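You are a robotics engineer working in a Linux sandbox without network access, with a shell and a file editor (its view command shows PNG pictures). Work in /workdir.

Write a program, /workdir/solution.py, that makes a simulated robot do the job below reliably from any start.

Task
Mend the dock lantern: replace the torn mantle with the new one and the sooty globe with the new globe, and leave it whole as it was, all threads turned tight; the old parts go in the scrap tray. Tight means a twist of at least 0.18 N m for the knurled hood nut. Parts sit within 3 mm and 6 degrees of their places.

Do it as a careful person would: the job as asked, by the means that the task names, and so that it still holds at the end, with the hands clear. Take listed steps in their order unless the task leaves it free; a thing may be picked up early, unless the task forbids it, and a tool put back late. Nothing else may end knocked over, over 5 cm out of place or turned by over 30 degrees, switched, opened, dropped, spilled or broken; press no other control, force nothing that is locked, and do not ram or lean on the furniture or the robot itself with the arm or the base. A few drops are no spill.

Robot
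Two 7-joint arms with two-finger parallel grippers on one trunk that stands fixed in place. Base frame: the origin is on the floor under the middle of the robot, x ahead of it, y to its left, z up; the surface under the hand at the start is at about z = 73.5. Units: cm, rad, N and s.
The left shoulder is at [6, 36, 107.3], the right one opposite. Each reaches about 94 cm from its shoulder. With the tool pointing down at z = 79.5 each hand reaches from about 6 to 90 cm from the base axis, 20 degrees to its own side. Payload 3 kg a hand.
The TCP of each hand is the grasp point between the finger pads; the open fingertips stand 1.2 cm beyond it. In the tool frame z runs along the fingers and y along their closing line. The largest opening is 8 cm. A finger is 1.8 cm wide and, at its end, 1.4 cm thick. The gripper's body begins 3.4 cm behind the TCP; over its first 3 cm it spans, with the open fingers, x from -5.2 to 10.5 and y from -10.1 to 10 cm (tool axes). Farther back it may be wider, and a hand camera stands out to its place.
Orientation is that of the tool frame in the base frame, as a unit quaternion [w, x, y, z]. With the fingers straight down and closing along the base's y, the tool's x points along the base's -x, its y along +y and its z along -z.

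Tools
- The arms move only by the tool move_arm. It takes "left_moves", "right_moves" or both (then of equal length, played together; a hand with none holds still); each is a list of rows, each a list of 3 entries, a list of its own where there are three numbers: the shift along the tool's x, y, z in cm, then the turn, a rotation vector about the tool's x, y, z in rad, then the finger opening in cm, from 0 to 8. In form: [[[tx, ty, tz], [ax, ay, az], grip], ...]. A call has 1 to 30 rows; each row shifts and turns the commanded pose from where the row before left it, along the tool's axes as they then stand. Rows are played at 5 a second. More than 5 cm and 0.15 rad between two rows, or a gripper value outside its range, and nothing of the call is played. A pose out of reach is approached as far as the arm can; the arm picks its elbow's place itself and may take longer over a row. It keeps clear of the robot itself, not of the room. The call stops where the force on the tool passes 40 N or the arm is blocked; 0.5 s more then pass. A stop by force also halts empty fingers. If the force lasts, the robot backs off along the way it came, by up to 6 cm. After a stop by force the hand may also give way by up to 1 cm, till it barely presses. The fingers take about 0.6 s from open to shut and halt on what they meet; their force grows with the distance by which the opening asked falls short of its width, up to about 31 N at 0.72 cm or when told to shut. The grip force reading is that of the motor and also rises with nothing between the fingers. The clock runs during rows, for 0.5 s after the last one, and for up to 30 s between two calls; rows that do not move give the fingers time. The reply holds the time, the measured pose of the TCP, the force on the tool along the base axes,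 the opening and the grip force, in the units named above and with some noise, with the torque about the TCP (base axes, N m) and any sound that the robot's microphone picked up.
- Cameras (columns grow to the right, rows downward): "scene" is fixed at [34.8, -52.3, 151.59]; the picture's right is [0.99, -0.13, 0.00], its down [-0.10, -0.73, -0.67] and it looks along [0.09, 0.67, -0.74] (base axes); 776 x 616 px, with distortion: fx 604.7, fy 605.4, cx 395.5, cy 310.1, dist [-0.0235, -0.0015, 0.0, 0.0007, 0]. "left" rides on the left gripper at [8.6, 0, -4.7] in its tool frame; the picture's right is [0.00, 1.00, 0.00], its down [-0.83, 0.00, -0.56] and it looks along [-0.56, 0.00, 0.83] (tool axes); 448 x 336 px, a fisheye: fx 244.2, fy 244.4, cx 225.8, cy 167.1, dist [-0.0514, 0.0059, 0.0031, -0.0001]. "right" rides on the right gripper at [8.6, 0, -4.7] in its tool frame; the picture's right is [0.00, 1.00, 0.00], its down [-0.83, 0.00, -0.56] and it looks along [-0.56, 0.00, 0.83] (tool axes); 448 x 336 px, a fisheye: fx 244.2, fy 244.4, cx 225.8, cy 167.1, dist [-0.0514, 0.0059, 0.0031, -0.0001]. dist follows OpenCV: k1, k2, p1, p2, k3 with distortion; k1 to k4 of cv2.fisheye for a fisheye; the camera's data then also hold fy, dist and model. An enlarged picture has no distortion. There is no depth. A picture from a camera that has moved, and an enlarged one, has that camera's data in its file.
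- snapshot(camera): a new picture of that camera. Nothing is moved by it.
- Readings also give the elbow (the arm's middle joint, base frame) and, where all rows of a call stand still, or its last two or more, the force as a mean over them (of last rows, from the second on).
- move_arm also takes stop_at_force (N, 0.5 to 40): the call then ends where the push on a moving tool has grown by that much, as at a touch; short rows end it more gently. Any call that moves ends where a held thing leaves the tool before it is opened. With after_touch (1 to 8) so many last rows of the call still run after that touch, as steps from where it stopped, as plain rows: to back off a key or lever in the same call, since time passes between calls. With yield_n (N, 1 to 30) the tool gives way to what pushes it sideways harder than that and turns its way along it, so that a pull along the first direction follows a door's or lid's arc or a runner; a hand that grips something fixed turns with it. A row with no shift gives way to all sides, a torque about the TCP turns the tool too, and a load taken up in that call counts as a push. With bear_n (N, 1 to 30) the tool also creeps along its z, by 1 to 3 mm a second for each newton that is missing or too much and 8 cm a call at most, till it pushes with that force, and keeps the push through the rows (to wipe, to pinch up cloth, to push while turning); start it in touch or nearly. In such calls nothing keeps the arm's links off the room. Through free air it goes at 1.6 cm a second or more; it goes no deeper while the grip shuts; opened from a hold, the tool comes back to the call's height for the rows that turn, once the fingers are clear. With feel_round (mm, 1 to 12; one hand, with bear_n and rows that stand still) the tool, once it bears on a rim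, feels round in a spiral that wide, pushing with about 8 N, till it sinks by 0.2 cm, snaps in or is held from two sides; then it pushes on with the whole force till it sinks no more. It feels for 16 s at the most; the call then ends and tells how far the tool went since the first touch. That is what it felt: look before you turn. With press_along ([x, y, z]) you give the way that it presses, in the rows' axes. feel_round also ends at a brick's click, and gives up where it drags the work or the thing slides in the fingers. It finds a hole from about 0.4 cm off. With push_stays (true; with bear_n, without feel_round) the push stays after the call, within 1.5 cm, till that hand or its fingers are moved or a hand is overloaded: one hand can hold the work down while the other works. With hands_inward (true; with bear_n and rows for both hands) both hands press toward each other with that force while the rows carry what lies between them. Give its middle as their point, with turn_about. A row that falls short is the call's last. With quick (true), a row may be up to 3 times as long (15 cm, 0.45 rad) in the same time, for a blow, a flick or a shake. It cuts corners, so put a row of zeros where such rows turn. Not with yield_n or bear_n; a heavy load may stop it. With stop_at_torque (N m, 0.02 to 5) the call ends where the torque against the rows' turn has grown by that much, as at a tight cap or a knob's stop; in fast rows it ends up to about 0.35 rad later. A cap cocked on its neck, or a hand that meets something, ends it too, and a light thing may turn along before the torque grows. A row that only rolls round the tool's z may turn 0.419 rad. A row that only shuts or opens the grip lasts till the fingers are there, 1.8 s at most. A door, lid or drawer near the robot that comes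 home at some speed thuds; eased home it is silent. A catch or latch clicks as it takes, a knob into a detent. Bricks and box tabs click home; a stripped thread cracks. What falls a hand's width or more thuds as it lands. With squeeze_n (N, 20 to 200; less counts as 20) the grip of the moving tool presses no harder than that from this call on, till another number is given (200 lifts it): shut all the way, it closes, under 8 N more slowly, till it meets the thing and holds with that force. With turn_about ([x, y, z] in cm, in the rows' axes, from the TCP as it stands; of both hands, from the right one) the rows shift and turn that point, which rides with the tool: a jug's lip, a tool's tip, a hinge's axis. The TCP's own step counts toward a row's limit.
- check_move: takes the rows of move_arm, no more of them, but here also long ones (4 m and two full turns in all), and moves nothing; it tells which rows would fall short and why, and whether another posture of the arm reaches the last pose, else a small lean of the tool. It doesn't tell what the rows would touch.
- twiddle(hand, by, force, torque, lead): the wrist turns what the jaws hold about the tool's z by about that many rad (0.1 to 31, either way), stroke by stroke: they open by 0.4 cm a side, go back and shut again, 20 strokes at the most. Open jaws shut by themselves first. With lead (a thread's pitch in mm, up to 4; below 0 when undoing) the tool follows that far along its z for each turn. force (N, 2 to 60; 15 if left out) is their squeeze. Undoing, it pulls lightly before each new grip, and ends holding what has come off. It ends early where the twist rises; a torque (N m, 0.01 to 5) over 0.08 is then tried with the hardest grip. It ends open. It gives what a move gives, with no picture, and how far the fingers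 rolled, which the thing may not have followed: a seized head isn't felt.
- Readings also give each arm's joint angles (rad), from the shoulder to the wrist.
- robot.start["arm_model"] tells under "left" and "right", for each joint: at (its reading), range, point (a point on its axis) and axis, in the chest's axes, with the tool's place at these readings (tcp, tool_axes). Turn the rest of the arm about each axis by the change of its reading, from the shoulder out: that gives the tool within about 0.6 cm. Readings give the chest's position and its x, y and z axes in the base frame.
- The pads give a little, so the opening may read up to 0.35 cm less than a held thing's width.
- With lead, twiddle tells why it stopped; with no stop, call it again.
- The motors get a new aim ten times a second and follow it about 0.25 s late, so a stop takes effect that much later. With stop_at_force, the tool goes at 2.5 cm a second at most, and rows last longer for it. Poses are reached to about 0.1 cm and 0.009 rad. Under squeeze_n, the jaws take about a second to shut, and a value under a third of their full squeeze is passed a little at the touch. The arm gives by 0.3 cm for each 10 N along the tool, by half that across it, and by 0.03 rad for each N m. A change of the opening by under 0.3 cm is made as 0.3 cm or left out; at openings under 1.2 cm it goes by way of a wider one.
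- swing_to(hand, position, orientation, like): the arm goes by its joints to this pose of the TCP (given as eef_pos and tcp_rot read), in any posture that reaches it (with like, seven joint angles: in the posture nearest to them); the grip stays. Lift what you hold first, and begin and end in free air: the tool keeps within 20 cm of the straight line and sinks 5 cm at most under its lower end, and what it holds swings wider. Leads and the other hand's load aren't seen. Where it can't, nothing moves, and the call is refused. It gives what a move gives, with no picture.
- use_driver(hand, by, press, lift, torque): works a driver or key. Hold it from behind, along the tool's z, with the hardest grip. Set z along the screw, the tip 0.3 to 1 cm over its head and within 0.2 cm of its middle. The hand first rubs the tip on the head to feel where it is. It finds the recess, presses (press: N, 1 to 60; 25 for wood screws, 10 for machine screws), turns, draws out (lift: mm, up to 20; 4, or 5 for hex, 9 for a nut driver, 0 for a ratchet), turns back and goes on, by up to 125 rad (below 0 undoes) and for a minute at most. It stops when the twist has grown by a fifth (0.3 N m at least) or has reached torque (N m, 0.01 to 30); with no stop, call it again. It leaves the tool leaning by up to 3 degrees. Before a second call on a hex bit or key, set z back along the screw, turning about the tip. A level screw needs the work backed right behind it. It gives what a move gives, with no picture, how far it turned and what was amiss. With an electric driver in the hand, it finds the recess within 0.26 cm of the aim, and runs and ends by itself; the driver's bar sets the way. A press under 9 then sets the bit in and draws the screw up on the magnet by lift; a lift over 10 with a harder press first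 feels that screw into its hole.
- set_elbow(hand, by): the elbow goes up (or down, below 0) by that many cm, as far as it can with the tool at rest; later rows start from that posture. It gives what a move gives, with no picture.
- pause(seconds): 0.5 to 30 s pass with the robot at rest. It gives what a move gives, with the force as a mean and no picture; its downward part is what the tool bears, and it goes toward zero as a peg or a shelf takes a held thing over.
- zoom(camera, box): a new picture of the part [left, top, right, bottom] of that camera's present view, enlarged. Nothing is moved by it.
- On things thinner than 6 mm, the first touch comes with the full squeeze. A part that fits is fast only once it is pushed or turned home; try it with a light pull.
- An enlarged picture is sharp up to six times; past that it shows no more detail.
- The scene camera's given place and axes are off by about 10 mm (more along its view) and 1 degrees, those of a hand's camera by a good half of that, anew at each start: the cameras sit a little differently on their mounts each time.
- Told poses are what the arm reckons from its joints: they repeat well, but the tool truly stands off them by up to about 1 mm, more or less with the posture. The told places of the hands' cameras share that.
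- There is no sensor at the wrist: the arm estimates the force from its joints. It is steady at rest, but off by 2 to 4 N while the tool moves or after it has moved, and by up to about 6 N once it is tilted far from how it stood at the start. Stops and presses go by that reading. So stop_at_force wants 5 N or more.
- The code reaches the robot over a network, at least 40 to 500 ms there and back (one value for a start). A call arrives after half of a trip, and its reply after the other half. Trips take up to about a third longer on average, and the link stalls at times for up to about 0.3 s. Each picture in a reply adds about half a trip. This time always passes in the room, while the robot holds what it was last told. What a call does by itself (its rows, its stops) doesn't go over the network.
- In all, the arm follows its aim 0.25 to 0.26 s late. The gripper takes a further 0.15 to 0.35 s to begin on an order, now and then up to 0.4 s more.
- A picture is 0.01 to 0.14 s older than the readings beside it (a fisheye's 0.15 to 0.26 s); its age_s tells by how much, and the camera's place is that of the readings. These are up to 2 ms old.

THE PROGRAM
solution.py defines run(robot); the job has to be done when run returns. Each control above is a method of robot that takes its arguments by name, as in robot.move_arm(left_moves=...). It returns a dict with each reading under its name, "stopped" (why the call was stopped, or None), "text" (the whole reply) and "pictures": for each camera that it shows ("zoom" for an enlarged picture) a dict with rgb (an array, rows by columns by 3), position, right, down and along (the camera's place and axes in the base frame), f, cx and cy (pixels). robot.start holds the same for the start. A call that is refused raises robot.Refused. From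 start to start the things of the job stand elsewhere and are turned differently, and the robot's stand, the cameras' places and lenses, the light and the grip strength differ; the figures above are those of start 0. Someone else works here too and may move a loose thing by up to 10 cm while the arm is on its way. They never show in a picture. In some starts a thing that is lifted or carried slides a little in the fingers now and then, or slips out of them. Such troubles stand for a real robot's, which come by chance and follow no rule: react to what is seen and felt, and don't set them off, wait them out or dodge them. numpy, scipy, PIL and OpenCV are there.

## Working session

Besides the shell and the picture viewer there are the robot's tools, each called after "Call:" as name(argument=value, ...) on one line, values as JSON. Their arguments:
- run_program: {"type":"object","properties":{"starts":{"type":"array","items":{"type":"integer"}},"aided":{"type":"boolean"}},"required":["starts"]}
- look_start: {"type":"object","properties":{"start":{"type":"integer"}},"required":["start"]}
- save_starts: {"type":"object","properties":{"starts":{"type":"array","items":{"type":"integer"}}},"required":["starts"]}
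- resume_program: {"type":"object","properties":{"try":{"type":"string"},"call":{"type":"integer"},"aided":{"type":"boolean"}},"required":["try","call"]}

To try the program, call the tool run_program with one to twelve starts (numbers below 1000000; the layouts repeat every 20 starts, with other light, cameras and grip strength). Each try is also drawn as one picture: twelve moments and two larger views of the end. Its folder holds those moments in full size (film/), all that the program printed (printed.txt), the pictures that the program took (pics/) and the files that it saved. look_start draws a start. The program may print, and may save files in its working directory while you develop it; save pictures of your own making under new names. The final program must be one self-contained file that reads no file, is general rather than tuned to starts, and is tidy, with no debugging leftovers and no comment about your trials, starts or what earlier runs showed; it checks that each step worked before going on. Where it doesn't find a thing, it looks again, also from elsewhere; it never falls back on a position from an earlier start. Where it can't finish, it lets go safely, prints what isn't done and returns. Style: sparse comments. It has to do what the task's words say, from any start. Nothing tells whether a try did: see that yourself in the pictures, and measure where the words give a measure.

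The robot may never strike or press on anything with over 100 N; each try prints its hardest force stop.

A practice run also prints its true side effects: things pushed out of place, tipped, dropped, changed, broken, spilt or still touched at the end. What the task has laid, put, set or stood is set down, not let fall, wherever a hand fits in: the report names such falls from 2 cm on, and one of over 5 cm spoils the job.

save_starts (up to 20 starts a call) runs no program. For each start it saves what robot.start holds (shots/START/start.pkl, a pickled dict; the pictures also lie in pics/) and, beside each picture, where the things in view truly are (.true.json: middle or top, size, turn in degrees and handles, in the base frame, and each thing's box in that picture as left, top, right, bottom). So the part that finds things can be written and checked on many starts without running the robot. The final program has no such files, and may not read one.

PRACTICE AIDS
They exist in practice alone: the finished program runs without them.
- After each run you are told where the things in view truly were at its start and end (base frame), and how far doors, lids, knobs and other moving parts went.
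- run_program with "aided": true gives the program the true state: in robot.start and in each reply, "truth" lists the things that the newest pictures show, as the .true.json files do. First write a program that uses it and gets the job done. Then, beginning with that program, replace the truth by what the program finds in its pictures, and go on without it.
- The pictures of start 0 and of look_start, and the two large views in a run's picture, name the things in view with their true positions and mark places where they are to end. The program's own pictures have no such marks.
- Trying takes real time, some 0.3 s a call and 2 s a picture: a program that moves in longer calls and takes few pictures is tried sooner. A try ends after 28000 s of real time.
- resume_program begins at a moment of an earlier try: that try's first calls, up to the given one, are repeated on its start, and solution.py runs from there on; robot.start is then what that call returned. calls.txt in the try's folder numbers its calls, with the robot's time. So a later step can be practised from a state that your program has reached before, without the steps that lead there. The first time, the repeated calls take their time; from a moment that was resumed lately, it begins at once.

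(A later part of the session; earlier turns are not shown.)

```bash
cd /workdir && cat src/b_see.py src/c_arm.py
```

```text
# ---- seeing ----

# Slices of a finger with some margin: tool z, half its width, inner and outer face.
FINGER = [(1.3, 1.05, -0.15, 1.55), (-0.8, 1.05, -0.15, 1.7), (-2.5, 1.2, 0.8, 2.9), (-3.6, 1.2, 0.3, 2.9)]
MOUNT_SLACK = [0.7] * 3 + [0.015] * 3


class View:
    """A hand camera's picture, with the tool's pose and opening at the time."""

    def __init__(self, picture, tool, width, arm):
        self.picture, self.tool, self.arm = picture, tool, arm
        self.lab = cv2.cvtColor(picture["rgb"].astype(np.float32) / 255, cv2.COLOR_RGB2Lab)
        soft = cv2.GaussianBlur(self.lab, (0, 0), 0.9)
        gx, gy = (cv2.Sobel(soft, cv2.CV_32F, *d, scale=1 / 8) for d in ((1, 0), (0, 1)))
        self.tensor = np.dstack([(gx * gx - gy * gy).sum(2), 2 * (gx * gy).sum(2), (gx * gx + gy * gy).sum(2)])
        self.usable = self.free_pixels(width)

    def camera(self):
        return self.tool @ self.arm.mount

    def pixels(self, local):
        """Where points in the camera's frame show."""
        p = self.picture
        side = np.hypot(local[..., 0], local[..., 1]) + 1e-9
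        if p.get("model") == "fisheye":
            t = np.minimum(np.arctan2(side, local[..., 2]), 1.5)
            scale = t * np.polyval([*p["dist"][::-1], 1], t * t) / side
        else:
            scale = 1 / np.maximum(local[..., 2], 0.01 * side)
        return local[..., :2] * scale[..., None] * [p["f"], p.get("fy", p["f"])] + [p["cx"], p["cy"]]

    def project(self, points):
        return self.pixels(apply(inverse(self.camera()), points))

    def scale(self, point):
        """Pixels to the cm at a point."""
        ray = point - self.camera()[:3, 3]
        across = along(unit(ray))[:, :2].T
        return norm(self.project(point + 0.1 * across) - self.project(point), axis=1).mean() / 0.1

    def free_pixels(self, width):
        """The pixels that show neither the hand nor the lens's black corners."""
        mask = np.ones(self.lab.shape[:2], np.uint8)
        to_camera = inverse(self.arm.mount)
        for sign in (1, -1):
            slices = [[(x, sign * (width / 2 + y), z) for x in (-half, half) for y in (inner, outer)]
                      for z, half, inner, outer in FINGER]
            for low, high in zip(slices, slices[1:]):
                corners = np.round(self.pixels(apply(to_camera, low + high))).astype(np.int32)
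                cv2.fillConvexPoly(mask, cv2.convexHull(corners), 0)
        palm = [(x, y, z) for x, z in ((1.7, -3.3), (3.2, -8)) for y in np.linspace(-10.2, 10.2, 15)]
        palm = self.pixels(apply(to_camera, palm[:15] + palm[:14:-1]))
        cv2.fillPoly(mask, [np.round(palm).astype(np.int32)], 0)
        black = cv2.morphologyEx((self.picture["rgb"].max(2) == 0).astype(np.uint8), cv2.MORPH_OPEN, np.ones((9, 9)))
        return cv2.erode(mask & (1 - black), np.ones((5, 5), np.uint8), borderValue=0).astype(np.float32)

    def ignore(self, shape, T):
        """Leaves out the pixels that a thing covers."""
        hull = cv2.convexHull(np.round(self.project(apply(T, shape.surface()))).astype(np.int32))
        cv2.fillConvexPoly(self.usable, hull, 0)
        cv2.polylines(self.usable, [hull], True, 0, 5)

    def colour(self, name):
        """Which pixels are red, grey or white, judged against the table's wood."""
        light, a, b = self.lab.transpose(2, 0, 1)
        chroma, hue = np.hypot(a, b), np.degrees(np.arctan2(b, a))
        wood = (hue > 58) & (hue < 100) & (chroma > 12)
        wood_light, wood_chroma = (np.percentile(x[wood], 60) if wood.any() else 25 for x in (light, chroma))
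        grey = chroma < 0.6 * wood_chroma
        return {"red": (chroma > 30) & (hue > 10) & (hue < 48), "grey": grey,
                "white": grey & (light > 0.9 * wood_light)}[name].astype(np.float32)

    def sample(self, image, at):
        flat = np.clip(at, -9, 9999).reshape(-1, at.shape[-2], 2).astype(np.float32)
        return cv2.remap(image, flat, None, cv2.INTER_LINEAR).reshape(at.shape[:-1] + image.shape[2:])

    def directions(self, blur):
        """The edges' doubled angle as a vector, of length near 1 on a clear edge."""
        t = cv2.GaussianBlur(self.tensor, (0, 0), blur) if blur > 0.5 else self.tensor
        return np.dstack([t[..., :2] / (t[..., 2:] + 2.5 / max(1, blur)) * self.usable[..., None], self.usable])

    def outline(self, shape, T, step=None):
        """A shape's visible edge points in its own frame, their pixels and their normals in the picture."""
        eye = apply(inverse(T), self.camera()[:3, 3])
        points, tangents = shape.edges(eye, step or shape.radius / 12)
        at = self.project(apply(T, points))
        normals = unit(self.project(apply(T, points + 0.01 * tangents)) - at)[:, ::-1] * [1, -1]
        return points, at, normals


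def agreement(found, normals):
    """Mean agreement of sampled edge directions with a model's normals; unseen points count partly against it."""
    nx, ny = normals[..., 0], normals[..., 1]
    seen = found[..., 2].sum(-1)
    return (found[..., 0] * (nx * nx - ny * ny) + found[..., 1] * 2 * nx * ny).sum(-1) / np.maximum(
        seen, 0.6 * found.shape[-2] + 1e-6)


def quality(view, shape, T):
    _, at, normals = view.outline(shape, T)
    if len(at) < 8:
        return 0.0
    blur = 0.03 * view.scale(apply(T, shape.middle))
    return float(agreement(view.sample(view.directions(blur), at), normals))


def matches(view, shape, T, spread):
    """Pairs a shape's edge points with edges in the picture about `spread` cm away at the most."""
    points, at, normals = view.outline(shape, T)
    if len(points) < 8:
        return None
    scale = view.scale(apply(T, shape.middle))
    sigma = max(1.0, spread * scale)
    offsets = np.linspace(-2.5, 2.5, 2 * int(min(5 * sigma, 40)) + 1) * sigma
    t = view.sample(view.tensor, at[:, None] + offsets[:, None] * normals[:, None])
    nx, ny = normals[:, :1], normals[:, 1:]
    power = np.maximum(t[..., 0] * (nx * nx - ny * ny) + t[..., 1] * 2 * nx * ny, 0)
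    peak = (power >= np.roll(power, 1, 1)) & (power > np.roll(power, -1, 1))
    peak[:, [0, -1]] = False
    worth = peak * power / (power + 0.3 * t[..., 2] + 3) * np.exp(-0.5 * (offsets / sigma) ** 2)
    best, rows = np.clip(worth.argmax(1), 1, len(offsets) - 2), np.arange(len(at))
    low, top, high = (np.sqrt(power[rows, best + k]) for k in (-1, 0, 1))
    offset = offsets[best] + (offsets[1] - offsets[0]) * np.clip((high - low) / (4 * top - 2 * low - 2 * high + 1e-6),
                                                                 -0.5, 0.5)
    weight = worth[rows, best] * (view.sample(view.usable, at) > 0.99)
    noise = max(0.5, 0.015 * scale, 0.25 * sigma)
    return points, at + offset[:, None] * normals, normals, np.sqrt(weight * 40 / len(at)) / noise


def fit(views, shape, T, slack, spread=0.3, arm=None):
    """Refines a shape's pose on the pictures' edges. `slack` is the doubt in its place (x, y, z) and in its
    turn about its own axes. With `arm`, that arm's camera mount is refined too."""
    slack = np.r_[slack, MOUNT_SLACK if arm else []] + 1e-6
    centre, first_mount = pose(shape.middle), arm.mount if arm else None

    def placed(x):
        if arm:
            arm.mount = first_mount @ pose(x[6:9], spin(x[9:]))
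        return shifted(T @ centre @ pose(R=spin(x[3:6])) @ inverse(centre), x[:3])

    def misfit(x, pairs):
        at = placed(x)
        return np.concatenate([((v.project(apply(at, points)) - target) * normals).sum(1) * weight
                               for v, (points, target, normals, weight) in pairs])

    x = np.zeros(len(slack))
    for width in np.geomspace(spread, 0.04, 12):
        pairs = [(v, m) for v in views for m in [matches(v, shape, placed(x), width)] if m]
        if not pairs:
            break
        now = misfit(x, pairs)
        J = np.array([misfit(x + step, pairs) - now for step in np.eye(len(x)) * 1e-4]).T * 1e4
        x -= np.linalg.solve(J.T @ J + np.diag(slack ** -2), J.T @ now + x / slack ** 2)
    T = placed(x)
    return T, min(quality(v, shape, T) for v in views)


def search(view, shape, guesses, reach, tolerance, keep=3, colour=None, spacing=0.0):
    """Slides each guessed pose over the level plane, up to `reach` cm; gives the best poses that lie `spacing`
    apart, best first."""
    scale = view.scale(apply(guesses[0], shape.middle))
    field = view.directions(0.6 * tolerance * scale)
    tint = cv2.blur(view.colour(colour), (int(shape.radius * scale) | 1,) * 2) if colour else view.usable * 0 + 1
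    eye, found = view.camera()[:3, 3], []
    for guess in guesses:
        block = min(reach, max(2 * tolerance, 0.12 * norm(apply(guess, shape.middle) - eye)))
        count = int(np.ceil((reach - block) / (2 * block)))
        fine = np.linspace(-block, block, int(2 * block / tolerance) + 2)
        fine = np.pad(grid(fine, fine), ((0, 0), (0, 1)))
        for x, y in grid(*[np.arange(-count, count + 1) * 2 * block] * 2):
            T = shifted(guess, [x, y, 0])
            middles = view.project(apply(T, shape.middle) + fine)
            weight = np.minimum(1, 0.3 + 1.4 * view.sample(tint, middles))
            if np.hypot(x, y) > reach + block or weight.max() < 0.5:
                continue
            points, _, normals = view.outline(shape, T, shape.radius / 5)
            if len(points) > 8:
                at = view.project(apply(T, points) + fine[:, None])
                score = weight * agreement(view.sample(field, at), normals)
                found.append((score.max(), shifted(T, fine[score.argmax()])))
    best = []
    for _, T in sorted(found, key=lambda f: -f[0]):
        if len(best) < keep and all(norm(T - other) > 1e-6 + 3 * tolerance * np.allclose(T[:3, :3], other[:3, :3])
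                                    and norm((T - other)[:3] @ [*shape.middle, 1]) >= spacing for other in best):
            best.append(T)
    return best


def best_of(fits):
    return max(fits, key=lambda f: f[1], default=(None, 0.0))


# ---- moving ----

class Trouble(Exception):
    """A step did not work out."""


# Spheres that cover the hand: tool x, y, z and radius.
HAND = np.array([(0, y, z, r) for y in np.linspace(-8.4, 8.4, 9) for z, r in ((-5.3, 2.2), (-8.5, 3.0))]
                + [(-3.8, 0, -5.9, 1.9), (-3.8, 0, -7.8, 1.9), (9.6, 0, -6.7, 2.1), (7, 0, -8, 1.2), (4.5, 0, -9, 1.2),
                   (0, 0, -14, 5.2), (0, 6.5, -14, 3.2), (0, -6.5, -14, 3.2), (0, 0, -20, 6.0), (0, 0, -26, 6.5)])
STILL = [0.0, 0.0, 0.0]


class Arm:
    def __init__(self, robot, side, state):
        self.robot, self.side, self.state = robot, side, state
        self.sign = 1 if side == "left" else -1
        model = robot.start["arm_model"][side]
        chest = pose(state["chest position"], np.array(state["chest axes"]).T)
        self.zero, self.limits = np.array(model["at"]), np.array(model["range"]).T
        self.pivots, self.axes = apply(chest, model["point"]), unit(np.array(model["axis"]) @ chest[:3, :3].T)
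        self.home = chest @ pose(model["tcp"], spin(rotvec(np.array(model["tool_axes"]).T)))
        camera = robot.start["pictures"][side]
        self.told_mount = inverse(self.home) @ pose(camera["position"], self.camera_axes(camera))
        self.mount = self.told_mount
        self.grip, self.load = 8.0, np.zeros((0, 3))

    @staticmethod
    def camera_axes(picture):
        return spin(rotvec(np.c_[picture["right"], picture["down"], picture["along"]]))

    @property
    def tool(self):
        w, x, y, z = self.state[self.side + "_tcp_rot"]
        return pose(self.state[self.side + "_eef_pos"], Rotation.from_quat([x, y, z, w]).as_matrix())

    @property
    def joints(self):
        return np.array(self.state[self.side + "_joint angles"])

    @property
    def width(self):
        return self.state[self.side + "_width"]

    def bearing(self, point):
        """The direction of a point from the shoulder, in degrees."""
        return np.degrees(np.arctan2(*(point - self.pivots[0])[1::-1]))

    def call(self, control, **arguments):
        reply = getattr(self.robot, control)(**arguments)
        self.state.update(reply)
        return reply

    # kinematics, for many postures at once

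    def forward(self, q):
        R, t = np.tile(np.eye(3), (len(q), 1, 1)), np.zeros((len(q), 3))
        pivots, axes = np.empty((2, len(q), 7, 3))
        for i in range(7):
            pivots[:, i], axes[:, i] = R @ self.pivots[i] + t, R @ self.axes[i]
            R = R @ spin(np.outer(q[:, i] - self.zero[i], self.axes[i]))
            t = pivots[:, i] - R @ self.pivots[i]
        return R @ self.home[:3, 3] + t, R @ self.home[:3, :3], pivots, axes

    def solve(self, targets, q, rounds=40):
        """Joint angles for tool poses, and the room to the joints' limits (below 0 where out of reach)."""
        low, high = self.limits
        for i in range(rounds):
            place, R, pivots, axes = self.forward(q)
            error = np.c_[(targets[:, :3, 3] - place) / 40, rotvec(targets[:, :3, :3] @ R.swapaxes(1, 2))]
            J = np.concatenate([np.cross(axes, place[:, None] - pivots) / 40, axes], 2).swapaxes(1, 2)
            undo = J.swapaxes(1, 2) @ np.linalg.inv(J @ J.swapaxes(1, 2) + 1e-3 * np.eye(6))
            ease = np.maximum(0, 0.6 - (q - low)) - np.maximum(0, 0.6 - (high - q))
            ease[:, 2] -= 0.15 * q[:, 2]
            ease = ease[..., None] * (i < 0.6 * rounds)
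            step = (undo @ (error[..., None] - J @ ease) + ease)[..., 0]
            q = np.clip(q + step / np.maximum(1, np.abs(step).max(1, keepdims=True) / 0.4), low, high)
        room = np.minimum(q - low, high - q).min(1)
        return q, np.where(norm(error, axis=1) < 5e-3, room, -1.0)

    def postures(self, targets):
        """The best of three wrist rolls for each tool pose."""
        bearing = np.arctan2(*(targets[:, 1::-1, 3] - self.pivots[0, 1::-1]).T) * self.axes[0, 2]
        seeds = np.array([[b, 0, 0, 2, 0, 1.2, roll] for b in bearing for roll in (-3, -0.8, 1.5)])
        q, room = self.solve(np.repeat(targets, 3, 0), seeds)
        best = room.reshape(-1, 3).argmax(1) + 3 * np.arange(len(targets))
        return q[best], room[best]

    def clearance(self, targets, q, cloud, grip, load=(), landing=False):
        """The least gap from hand, forearm and load to the points in `cloud` and to the table, which fingers and
        load may touch when `landing`."""
        fingers = [(0, s * (grip / 2 + y), z, r) for s in (1, -1)
                   for y, z, r in ((0.7, 0.5, 0.9), (0.8, -0.6, 1.0), (1.7, -2.4, 1.2))]
        loose = np.vstack([fingers, np.pad(np.reshape(load, (-1, 3)), ((0, 0), (0, 1)))])
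        spheres = np.vstack([loose, HAND])
        centres = spheres[:, :3] @ targets[:, :3, :3].swapaxes(1, 2) + targets[:, None, :3, 3]
        _, _, pivots, axes = self.forward(q)
        share = np.linspace(0, 1, 6)[:, None]
        forearm = pivots[:, 4, None] * (1 - share) + pivots[:, 3, None] * share
        centres = np.concatenate([centres, forearm, forearm[:, :3] - 6.5 * axes[:, 5, None]], 1)
        radii = np.r_[spheres[:, 3], [8.0] * 9]
        over_table = (centres[..., 2] - radii)[:, len(loose) * landing:].min(1) - TABLE + 0.5
        return np.minimum((cloud.query(centres, distance_upper_bound=14)[0] - radii).min(1), over_table)

    # motion

    def play(self, rows, **options):
        for i in range(0, len(rows), 30):
            reply = self.call("move_arm", **{self.side + "_moves": rows[i:i + 30]}, **options)
            if reply["stopped"]:
                break
        return reply

    def still(self, count=1):
        return [[STILL, STILL, float(self.grip)]] * count

    def set_grip(self, opening, **options):
        self.grip = opening
        self.play(self.still(), **options)
        return self.width

    def follow(self, path, **options):
        """Plays a list of tool poses and lets the arm come to rest; tells whether it was stopped."""
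        steps = [inverse(a) @ b for a, b in zip([self.tool] + path, path)]
        rows = [[s[:3, 3].tolist(), rotvec(s[:3, :3]).tolist(), float(self.grip)] for s in steps]
        return bool(self.play(rows + self.still(1), **options)["stopped"])

    def line(self, target, step=3.5, **options):
        start = self.tool
        shift, turn = target[:3, 3] - start[:3, 3], rotvec(target[:3, :3] @ start[:3, :3].T)
        count = int(max(norm(shift) / step, norm(turn) / 0.14)) + 1
        return self.follow([pose(start[:3, 3] + shift * s, spin(turn * s) @ start[:3, :3])
                            for s in np.arange(1, count + 1) / count], **options)

    def go(self, target, step=3.5):
        if self.line(target, step):
            raise Trouble(f"the {self.side} arm was stopped: {self.state['stopped']}")

    def settle(self, target, within=0.03):
        for _ in range(4):
            now = self.tool
            shift, turn = target[:3, 3] - now[:3, 3], rotvec(target[:3, :3] @ now[:3, :3].T)
            if norm(shift) < within and norm(turn) < 0.006:
                break
            self.go(pose(now[:3, 3] + 0.85 * shift, spin(0.85 * turn) @ now[:3, :3]))

    @staticmethod
    def sweeps(start, end):
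        """Paths between two poses, with the wrist rolled the short and the long way round."""
        leans = [rotvec(along(-T[:3, 2])) for T in (start, end)]
        rolls = [spin(lean).T @ T[:3, :3] for lean, T in zip(leans, (start, end))]
        short = rotvec(rolls[1] @ rolls[0].T)[2]
        shift, sway = end[:3, 3] - start[:3, 3], leans[1] - leans[0]
        for roll in (short, short - np.copysign(2 * np.pi, short)):
            count = int(max(norm(shift) / 3.5, (norm(sway) + abs(roll)) / 0.14)) + 1
            yield [pose(start[:3, 3] + shift * s, spin(leans[0] + sway * s) @ spin(roll * s * UP) @ rolls[0])
                   for s in np.arange(1, count + 1) / count]

    def track(self, path):
        """The postures along a path, or None where it would run into a joint's limit."""
        q, postures = self.joints[None], []
        for T in path:
            q, room = self.solve(T[None], q, 6)
            if room[0] < 0.03:
                return None
            postures.append(q[0])
        return np.array(postures)

    def travel(self, target, cloud):
        """Up as far as needed, across, and down to a pose in free air."""
        start = self.tool
        lowest = min(start[2, 3], target[2, 3])
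        for height in [None, *np.arange(lowest, TABLE + 42, 3)]:
            a, b = (T if height is None else raised(T, max(0, height - T[2, 3])) for T in (start, target))
            paths = [(path, self.track(path)) for path in self.sweeps(a, b)]
            paths = [(path, q) for path, q in paths if q is not None]
            if paths:
                path, q = paths[0]
                gaps = self.clearance(np.array(path), q, cloud, self.grip, self.load)
                if gaps.min() > min(2.5, max(gaps[-1] - 0.2, 1.0)):
                    break
        else:
            a, b = (raised(T, max(0, TABLE + 45 - T[2, 3])) for T in (start, target))
            path = None
        if a[2, 3] > start[2, 3] + 0.1:
            self.go(a)
        if path and self.follow(path):
            raise Trouble(f"the {self.side} arm was stopped: {self.state['stopped']}")
        if norm(self.tool[:3, 3] - b[:3, 3]) > 1 or norm(rotvec(self.tool[:3, :3].T @ b[:3, :3])) > 0.08:
            self.swing(b)
        if self.tool[2, 3] > target[2, 3] + 0.3:
            self.go(target)

    def swing(self, target):
        lift = lambda T: raised(T, max(0, TABLE + 45 - T[2, 3]))
        self.go(lift(self.tool))
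        high = lift(target)
        x, y, z, w = Rotation.from_matrix(high[:3, :3]).as_quat().tolist()
        try:
            self.call("swing_to", hand=self.side, position=high[:3, 3].tolist(), orientation=[w, x, y, z],
                      like=self.postures(target[None])[0][0].tolist())
        except self.robot.Refused as refusal:
            raise Trouble(f"the {self.side} arm can't get there: {refusal}")
        if norm(self.tool[:3, 3] - high[:3, 3]) > 1.5:
            raise Trouble(f"the {self.side} arm fell short")
        self.go(target)

    def look(self, point=None, size=None):
        """A picture: the whole view, or enlarged to `size` cm across at a point."""
        if point is None:
            picture = self.call("snapshot", camera=self.side)["pictures"][self.side]
        else:
            whole = self.robot.start["pictures"][self.side]
            local = apply(inverse(self.tool @ self.mount), point)
            angle = np.arctan2(norm(local[:2]), local[2])
            centre = whole["f"] * angle * (1 + whole["dist"][0] * angle ** 2) * unit(local[:2]) + [whole["cx"],
                                                                                                   whole["cy"]]
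            half = np.clip(whole["f"] * np.arctan(size / 2 / norm(local)), 37, 160)
            last = np.array(whole["rgb"].shape[1::-1]) - 1
            centre = np.clip(centre, 20, last - 20)
            box = np.r_[np.maximum(centre - half, 0), np.minimum(centre + half, last)]
            picture = self.call("zoom", camera=self.side, box=[int(b) for b in box])["pictures"]["zoom"]
        tool = pose(self.tool[:3, 3], self.camera_axes(picture) @ self.told_mount[:3, :3].T)
        return View(picture, tool, self.width, self)

    def watching(self, point, distance, R):
        """The tool pose, with axes R, that has a point in the middle of the camera's view."""
        return pose(point - R @ apply(self.mount, [0, -0.1 * distance, distance]), R)
```

```bash
cd /workdir && cat src/y_things.py && sed -n 1,330p src/z_job.py
```

```text
# ---- the things ----

class Thing:
    """Something on the table: its shape, its colour if that helps to find it, and its pose once found."""

    def __init__(self, name, shape, colour=None):
        self.name, self.shape, self.colour = name, shape, colour
        self.pose = self.hold = None

    @property
    def middle(self):
        return apply(self.pose, self.shape.middle)

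    def points(self):
        return apply(self.pose, self.shape.surface())

    def guesses(self, place):
        return [pose([*place[:2], TABLE], spin(np.radians(a) * UP))
                for a in (range(-125, -54, 5) if self.shape is LEAFLET else range(0, 180, 8))]


class Part(Thing):
    """A part that goes on the lantern's rod; while it is held, `hold` is its pose in the tool's frame.

    seat: height of its foot on the lantern; entry: how far over the seat its close fit begins; spot: where in its
    own frame the TCP takes it; leans: the hand's leans that clear the rod; widths: gripped and open; slants: the
    tilts in which it can come to rest."""

    def __init__(self, name, shape, colour, seat, entry, spot, leans, widths, slants, squeeze=200):
        super().__init__(name, shape, colour)
        self.seat, self.entry, self.spot, self.leans = seat, entry, np.array(spot, float), leans
        self.width, self.opening = widths
        self.slants, self.squeeze = slants, squeeze
        self.span = 2.6 * shape.radius + 3
        self.last_seen = None

    def resting(self, place, floor, slant=0.0, bearing=0.0):
        R = spin(bearing * UP) @ spin([0, np.radians(slant), 0])
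        return pose([*(place - R @ self.shape.middle)[:2], floor + self.shape.resting(R[:, 2])], R)

    def guesses(self, place, floor=TABLE + 0.4, step=30):
        return [self.resting(place, floor, slant, np.radians(bearing)) for slant in self.slants
                for bearing in range(0, 360, 360 if slant % 180 == 0 else 60 if slant < 20 else step)]

    def recognise(self, view, guess, floor):
        """The part's pose in a close view, near a guessed one, and how well it fits."""
        def tried(guesses, keep):
            starts = search(view, self.shape, guesses, 2.2, 0.1 + 0.03 * self.shape.radius, keep)
            return [fit([view], self.shape, T, [1, 1, 0.5, 0.1, 0.1, 0], 0.25) for T in starts]

        fits = tried([guess], 1)
        T, good = best_of(fits)
        if good < 0.8 or tilt(T) > UPSET:
            T, good = best_of(fits + tried(self.guesses(apply(guess, self.shape.middle), floor, 15), 8))
        if T is None:
            return T, good
        middle, fits = apply(T, self.shape.middle), [(T, good)]
        if tilt(T) < 20:
            level = self.resting(middle, floor)
            for start, slack, favour in ((level, 0.03, 0.06), (pose(middle - self.shape.middle), 0.5, 0.03)):
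                other, better = fit([view], self.shape, start, [1, 1, slack, 0, 0, 0], 0.25)
                fits.append((other, better + favour))
        elif abs(tilt(T) - 90) < 20:
            reverse = self.resting(middle, floor, tilt(T), np.arctan2(-T[1, 2], -T[0, 2]))
            fits.append(fit([view], self.shape, reverse, [1, 1, 0.5, 0.1, 0.1, 0], 0.25))
        return best_of(fits)


def mantle(name, colour):
    return Part(name, MANTLE, colour, 9.7, 6.0, (-0.2, 0, 5.9), (52, 47, 60), (2.1, 3.8), (0, 99), squeeze=20)


def globe(name):
    return Part(name, GLOBE, None, 9.7, 1.1, (-0.18, 3.93, 7.5), (45, 50), (0.4, 1.7), (0, 10, 90))


def sight(view, shape, guesses, reach, colour=None, spacing=0.0):
    """Likely poses of a shape in a wide view, with their quality, best first."""
    tolerance = 0.2 + 0.055 * shape.radius
    turns = [0, 0, 0.2] if isinstance(shape, Panels) else [0.15 * (len(guesses) > 1)] * 2 + [0]
    starts = search(view, shape, guesses, reach, tolerance, 6, colour, spacing)
    return sorted((fit([view], shape, T, [3, 3, 0.7, *turns], 1.5 * tolerance) for T in starts), key=lambda f: -f[1])


# ---- the job ----

class Job:
    def __init__(self, robot):
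        state = dict(robot.start)
        self.robot = robot
        self.right, self.left = Arm(robot, "right", state), Arm(robot, "left", state)
        self.nut = Part("hood nut", NUT, None, 21.1, 1.3, (0, 0, 1.6), (0,), (2.7, 4.2), (0, 90, 180))
        self.hood = Part("hood", HOOD, "red", 16.9, 1.5, (0, 0, 3.5), (0,), (4.7, 6.4), (0, 180))
        self.head = Part("burner head", HEAD, None, 15.7, 6.7, (0, 0, 2.25), (40, 46), (3.0, 4.1), (0, 58, 90, 180))
        self.old_mantle, self.new_mantle = mantle("torn mantle", "grey"), mantle("new mantle", "white")
        self.old_globe, self.new_globe = globe("sooty globe"), globe("new globe")
        self.stack = [self.old_mantle, self.old_globe, self.head, self.hood, self.nut]
        self.parts = self.stack + [self.new_mantle, self.new_globe]
        self.cap = Turned(*HOOD.lifted(self.hood.seat), *NUT.lifted(self.nut.seat))
        self.lantern = Thing("lantern", BODY)
        self.tray, self.board = Thing("scrap tray", TRAY, "grey"), Thing("spares board", BOARD, "grey")
        self.leaflet = Thing("leaflet", LEAFLET, "grey")
        self.things = [self.lantern, self.tray, self.board, self.leaflet] + self.parts
        self.mishaps, self.tight = [], False

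    # the room as known

    def known(self, *but):
        return [t for t in self.things if t.pose is not None and t.hold is None and t not in but]

    def cloud(self, *but):
        return cKDTree(np.vstack([np.zeros((1, 3))] + [t.points() for t in self.known(*but)]))

    def set_lantern(self, T):
        self.lantern.pose = T
        for part in self.stack:
            part.pose = raised(T, part.seat)

    def floor(self, place):
        for thing, half, top in ((self.tray, (10, 7.5), TRAY_FLOOR), (self.board, (10, 6), BOARD_TOP)):
            if thing.pose is not None and np.all(np.abs(apply(inverse(thing.pose), place)[:2]) < half):
                return TABLE + top
        return TABLE

    def on_lantern(self, part):
        return apart(part.pose, self.lantern.pose) < 5 and part.pose[2, 3] > TABLE + 8

    def off_lantern(self, part):
        return not self.on_lantern(part)

    def in_tray(self, part):
        return (part.pose is not None and self.floor(part.middle) == TABLE + TRAY_FLOOR
                and part.points()[:, 2].min() < TABLE + 1.3)

    def seated(self, part):
        return part in self.stack

    def choose(self, arm, options, cloud, grip, load=(), rises=(5, 11), bonus=0.0):
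        """The index of the tool pose with most room for the joints and the hand, or None if none will do."""
        targets = np.array(options)
        q, room = arm.postures(targets)
        gap = arm.clearance(targets, q, cloud, grip, load, landing=True)
        for rise in rises:
            higher = np.array([raised(T, rise) for T in options])
            q, more = arm.solve(higher, q, 12)
            room = np.minimum(room, more)
            gap = np.minimum(gap, arm.clearance(higher, q, cloud, 8, landing=True))
        ease = np.minimum(1, [room / 0.6, gap / 3])
        score = ease.min(0) + 0.3 * ease.sum(0) - 0.05 * np.abs(q - arm.joints).max(1) + bonus
        for T in self.mishaps:
            score -= 0.5 * ((norm(targets[:, :2, 3] - T[:2, 3], axis=1) < 6) & (targets[:, :3, 1] @ T[:3, 1] > 0.75))
        score[(room < 0.1) | (gap < 0.15)] = -np.inf
        return int(score.argmax()) if score.max() > -np.inf else None

    def go_and_watch(self, arm, point, distance, leans=(30,)):
        cloud = self.cloud()
        for more in (0, 8, 16):
            options = [arm.watching(point, distance + more, aim(h, lean)) for h in range(0, 360, 20) for lean in leans]
            best = self.choose(arm, options, cloud, 8, rises=(-2.5, 5))
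            if best is not None:
                arm.travel(options[best], cloud)
                return
        raise Trouble(f"the {arm.side} hand can't get over {np.round(point)}")

    def withdraw(self, arm):
        arm.travel(pose((42, 46 * arm.sign, TABLE + 42), aim(180)), self.cloud())

    # finding things

    def survey(self):
        """Finds the lantern and the furniture of the job from high up."""
        sides = {self.leaflet: (38, 3, 0), self.tray: (8, -28, 0), self.board: (10, 27, 0)}
        for x, y in ((40, 20), (55, 15), (33, 35), (55, 35)):
            for arm in (self.left, self.right):
                arm.travel(pose((x, y * arm.sign + 6, TABLE + 45), aim(180, 8)), self.cloud())
            views = [self.right.look(), self.left.look()]
            if self.lantern.pose is None:
                T, good = best_of(f for v in views for f in sight(v, self.cap, [pose((48, 0, TABLE))], 40, "red"))
                if good < 0.5:
                    continue
                self.set_lantern(pose([*T[:2, 3], TABLE]))
            for thing, side in sides.items():
                if thing.pose is None:
                    for view in views:
                        for other in self.known():
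                            view.ignore(other.shape, other.pose)
                    guesses = thing.guesses(self.lantern.pose[:3, 3] + side)
                    T, good = best_of(f for v in views for f in sight(v, thing.shape, guesses, 24, thing.colour))
                    if good > 0.68:
                        thing.pose = raised(T, TABLE - T[2, 3])
            if all(thing.pose is not None for thing in sides):
                return
        if self.tray.pose is None:
            raise Trouble("the lantern or the scrap tray was not found")

    def calibrate(self, arm):
        """Measures how the hand's camera sits, and where the lantern is, from five views of the hood."""
        for _ in range(3):
            foot, views = self.lantern.pose[:3, 3], []
            bearing = arm.bearing(foot)
            for turn, lean, height in ((225, 0, 37), (330, 0, 30), (115, 0, 30), (90, 48, 38), (90, 48, 29)):
                arm.travel(pose(foot + height * UP, aim(bearing - arm.sign * turn, lean)), self.cloud())
                if not views:
                    T, good = best_of(sight(arm.look(), self.cap, [self.lantern.pose], 14, "red"))
                    if good > 0.5:
                        foot = np.r_[T[:2, 3], TABLE]
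                        self.set_lantern(pose(foot))
                views.append(arm.look(foot + 19.5 * UP, 16))
            T = pose(foot)
            for spread in (1.5, 0.8, 0.2):
                T, good = fit(views, self.cap, T, [3, 3, 1, 0, 0, 0], spread, arm)
            if good > 0.55:
                self.set_lantern(T)
                return
            arm.mount = arm.told_mount
        raise Trouble(f"the {arm.side} camera could not be lined up on the lantern")

    def hiders(self, but=None):
        """The outlines of all that is not glass on the lantern."""
        return BODY.outlines + [o for p in self.stack if p is not but and p.shape is not GLOBE
                                for o in p.shape.lifted(p.seat)]

    def measure_lantern(self, arm, held=None):
        """Measures the lantern's place anew from where the hand is, in the end by its rod."""
        shape = Turned(*BODY.outlines, *[o for p in self.stack for o in p.shape.lifted(p.seat)])
        for size, reach in ((15, 1.2), (None, 13)):
            view = arm.look(apply(self.lantern.pose, 17 * UP), size) if size else arm.look()
            if held and held.shape is not GLOBE:
                view.ignore(held.shape, view.tool @ held.hold)
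            guesses = [self.lantern.pose] + search(view, shape, [self.lantern.pose], reach, 0.25, 2)
            T, good = best_of(fit([view], shape, T, [1, 1, 0, 0, 0, 0], 0.2) for T in guesses)
            if good > 0.4:
                if self.nut not in self.stack:
                    rod = Turned(*ROD.outlines, among=self.hiders())
                    by_rod, good = fit([view], rod, T, [0.2, 0.2, 0, 0, 0, 0], 0.1)
                    T = by_rod if good > 0.5 else T
                moved = apart(T, self.lantern.pose)
                self.set_lantern(T)
                if moved > 1.5:
                    raise Trouble("the lantern has been moved")
                return
        raise Trouble("the lantern is not seen where it was")

    def measure_tray(self, arm, part):
        for shift in ((0, 0), (-8, 0), (6, -8)):
            self.go_and_watch(arm, self.tray.middle + [*shift, 0], 40)
            view = arm.look()
            if part.hold is not None:
                view.ignore(part.shape, view.tool @ part.hold)
            T, good = best_of(sight(view, TRAY, self.tray.guesses(self.tray.middle), 14, self.tray.colour))
            if good > 0.65:
                T = raised(T, TABLE - T[2, 3])
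                for other in self.parts:
                    if other is not part and apart(T, self.tray.pose) > 2 and self.in_tray(other):
                        other.pose = shifted(other.pose, T[:3, 3] - self.tray.pose[:3, 3])
                self.tray.pose = T
                return
        raise Trouble("the scrap tray is not seen where it was")

    def inspect(self, arm, part, guess):
        """A close look at a loose part near a guessed pose; gives its pose, or None if it isn't there."""
        middle = apply(guess, part.shape.middle)
        T, good = part.recognise(arm.look(middle, part.span), guess, self.floor(middle))
        if good < 0.6:
            return None
        part.last_seen = apply(T, part.shape.middle)
        return T

    def find(self, arm, part, place):
        """Looks for a loose part round a place, then farther off, and checks each likely spot from close by."""
        part.pose, tried = None, []
        for shift in ((0, 0), (0, 16), (0, -16), (14, 0), (-10, 0), (8, 30), (8, -30)):
            centre = np.array([place[0] + shift[0], place[1] + shift[1], TABLE + 2])
            try:
                self.go_and_watch(arm, centre, 40)
            except Trouble:
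                continue
            view = arm.look(centre, 50)
            for thing in self.known(self.tray, self.board):
                view.ignore(thing.shape, thing.pose)
            for T, good in sight(view, part.shape, part.guesses(centre), 22, part.colour, 1.0)[:4]:
                middle = apply(T, part.shape.middle)
                if good > 0.4 and all(norm(middle - other) > 1.5 for other in tried):
                    tried.append(middle)
                    try:
                        self.go_and_watch(arm, middle, 17 + 2 * part.shape.radius, leans=(15, 50))
                    except Trouble:
                        continue
                    part.pose = self.inspect(arm, part, T)
                    if part.pose is not None:
                        return
        raise Trouble(f"the {part.name} was not found")

    def look_on_rod(self, arm, part, least):
        """Looks for a part on the rod. Sets its pose, and counts it to the lantern where it sits in its place."""
        shape = Turned(*part.shape.lifted(part.seat), among=self.hiders(part))
        middle = apply(self.lantern.pose, shape.middle)
        view = arm.look(middle, part.span + 2)
        fits = [fit([view], shape, raised(self.lantern.pose, rise), [0.3, 0.3, 0.3, 0.03, 0.03, 0], 0.2)
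                for rise in (0, 0.6, part.entry)]
        T, good = best_of(fits + [(fits[0][0], fits[0][1] + 0.05)])
        off = apply(T, shape.middle) - middle
        self.stack = [p for p in self.stack if p is not part]
        part.pose = T @ pose(part.seat * UP) if good > least else None
        if good > least and norm(off[:2]) < 0.3 and abs(off[2]) < (0.25 if part is self.nut else 0.4) and tilt(T) < 5:
            self.stack.append(part)
            self.set_lantern(self.lantern.pose)

    def locate(self, arm, part):
        """Finds a part that got away: on the rod or on the table."""
        if norm(part.last_seen[:2] - self.lantern.pose[:2, 3]) < 5:
            self.go_and_watch(arm, apply(self.lantern.pose, (part.seat + 2) * UP), 22, leans=(20,))
            self.look_on_rod(arm, part, 0.6)
        if part.pose is None:
            self.find(arm, part, part.last_seen)

    # taking parts

    def grasps(self, part):
        """Lists of tool poses that take the part, the better kinds first."""
        T, sides = part.pose, (1, -1) if part.spot[1] else (1,)
        if tilt(T) < UPSET:
            yield [T @ pose(spin(np.radians(h) * UP) @ (part.spot * [1, side, 1]), aim(h, lean))
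                   for lean in part.leans for side in sides for h in range(0, 360, 10)]
            return
        above = T[:3, :3].T @ UP
        heading = np.degrees(np.arctan2(-above[1], -above[0]))
        lowest = self.floor(part.middle) + 0.15
        for leans in ((tilt(T) - 27, tilt(T) - 20), (-48,), (tilt(T), -tilt(T))):
            options = []
            for lean, side in grid(leans, sides):
                turned = heading + 180 * (lean < 0)
                spot = [0, part.spot[1] * side, min(part.spot[2], part.shape.height - 0.5)]
                G = T @ pose(spin(np.radians(turned) * UP) @ spot, aim(turned, lean))
                tips = apply(G, [(x, 0, 1.2) for x in (-0.95, 0.95)])[:, 2].min()
                options.append(raised(G, max(0, lowest - tips)))
            yield options

    def plan_grasp(self, arm, part):
        cloud = self.cloud(part, *([self.lantern, *self.stack] if self.on_lantern(part) else []))
        for options in self.grasps(part):
            bonus = -0.1 * np.arange(len(options)) / len(options)
            best = self.choose(arm, options, cloud, part.opening + 0.4, bonus=bonus)
            if best is not None:
                return options[best]
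        raise Trouble(f"there is no room to take the {part.name}")

    def over(self, part, grasp):
        """The tool pose over a grasp from which the hand looks and comes down."""
        clear = self.lantern.pose[2, 3] + ROD_TOP + 3.5 - grasp[2, 3] if self.on_lantern(part) else 0
        return raised(grasp, max(clear, 6))

    def follow_part(self, arm, part, grasp, within):
        """Looks at the part anew and gives the grasp that goes with its pose, unless that has changed much."""
        before = part.pose
        if part in self.stack:
            self.measure_lantern(arm)
        else:
            part.pose = self.inspect(arm, part, before)
        if part.pose is not None:
            swing = along(before[:3, :3].T @ part.pose[:3, 2])
            part.pose = pose(part.pose[:3, 3], before[:3, :3] @ swing)
            if norm(part.middle - apply(before, part.shape.middle)) < within and norm(rotvec(swing)) < 0.2:
                return part.pose @ inverse(before) @ grasp
        raise Trouble(f"the {part.name} is not where it was")

    def close_on(self, arm, part):
        grasp = self.plan_grasp(arm, part)
        arm.grip = 8
        arm.travel(self.over(part, grasp), self.cloud())
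        grasp = self.follow_part(arm, part, grasp, 1.5)
        way = 2.5 * (part.pose[:3, 2] if tilt(part.pose) < UPSET else UP)
        arm.grip = part.opening
        arm.go(raised(shifted(grasp, way), arm.tool[2, 3] - grasp[2, 3] - way[2]))
        if arm.line(shifted(grasp, way), 1.0, stop_at_force=9):
            raise Trouble(f"the hand met something over the {part.name}")
        if part not in self.stack:
            grasp = self.follow_part(arm, part, grasp, 0.8)
        arm.settle(shifted(grasp, way), 0.05)
        arm.line(grasp, 0.5, stop_at_force=8)
        if norm(arm.tool[:3, 3] - grasp[:3, 3]) > 0.45:
            raise Trouble(f"the fingers met something at the {part.name}")
        if not arm.state["stopped"]:
            arm.settle(grasp, 0.04)
        self.grip(arm, part)

    def grip(self, arm, part):
        arm.set_grip(0, squeeze_n=part.squeeze)
        if not self.between_fingers(arm, part):
            raise Trouble(f"the fingers missed the {part.name}")

    @staticmethod
    def between_fingers(arm, part):
        return max(0.15, part.width - 0.5) < arm.width < part.width + 0.5

    def take(self, arm, part):
        """Takes a part and lifts it clear of where it was."""
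        if part is self.nut and self.on_lantern(part):
            self.unscrew(arm, part)
        else:
            self.close_on(arm, part)
        hold = inverse(arm.tool) @ part.pose
        if not part.spot[1]:
            hold[1, 3] -= apply(hold, [0, 0, part.spot[2]])[1]
        axis = hold[:3, 2]
        across = unit(np.cross([0, 1, 0], axis))
        part.hold = pose(hold[:3, 3], np.c_[across, np.cross(axis, across), axis])
        arm.load = apply(part.hold, part.shape.surface())
        rise = self.lantern.pose[2, 3] + ROD_TOP + 1.5 - part.pose[2, 3] if self.on_lantern(part) else 5
        self.stack = [p for p in self.stack if p is not part]
        if arm.line(raised(arm.tool, rise), 0.5, stop_at_force=10) and self.between_fingers(arm, part):
            raise Trouble(f"the {part.name} did not come up freely")
```

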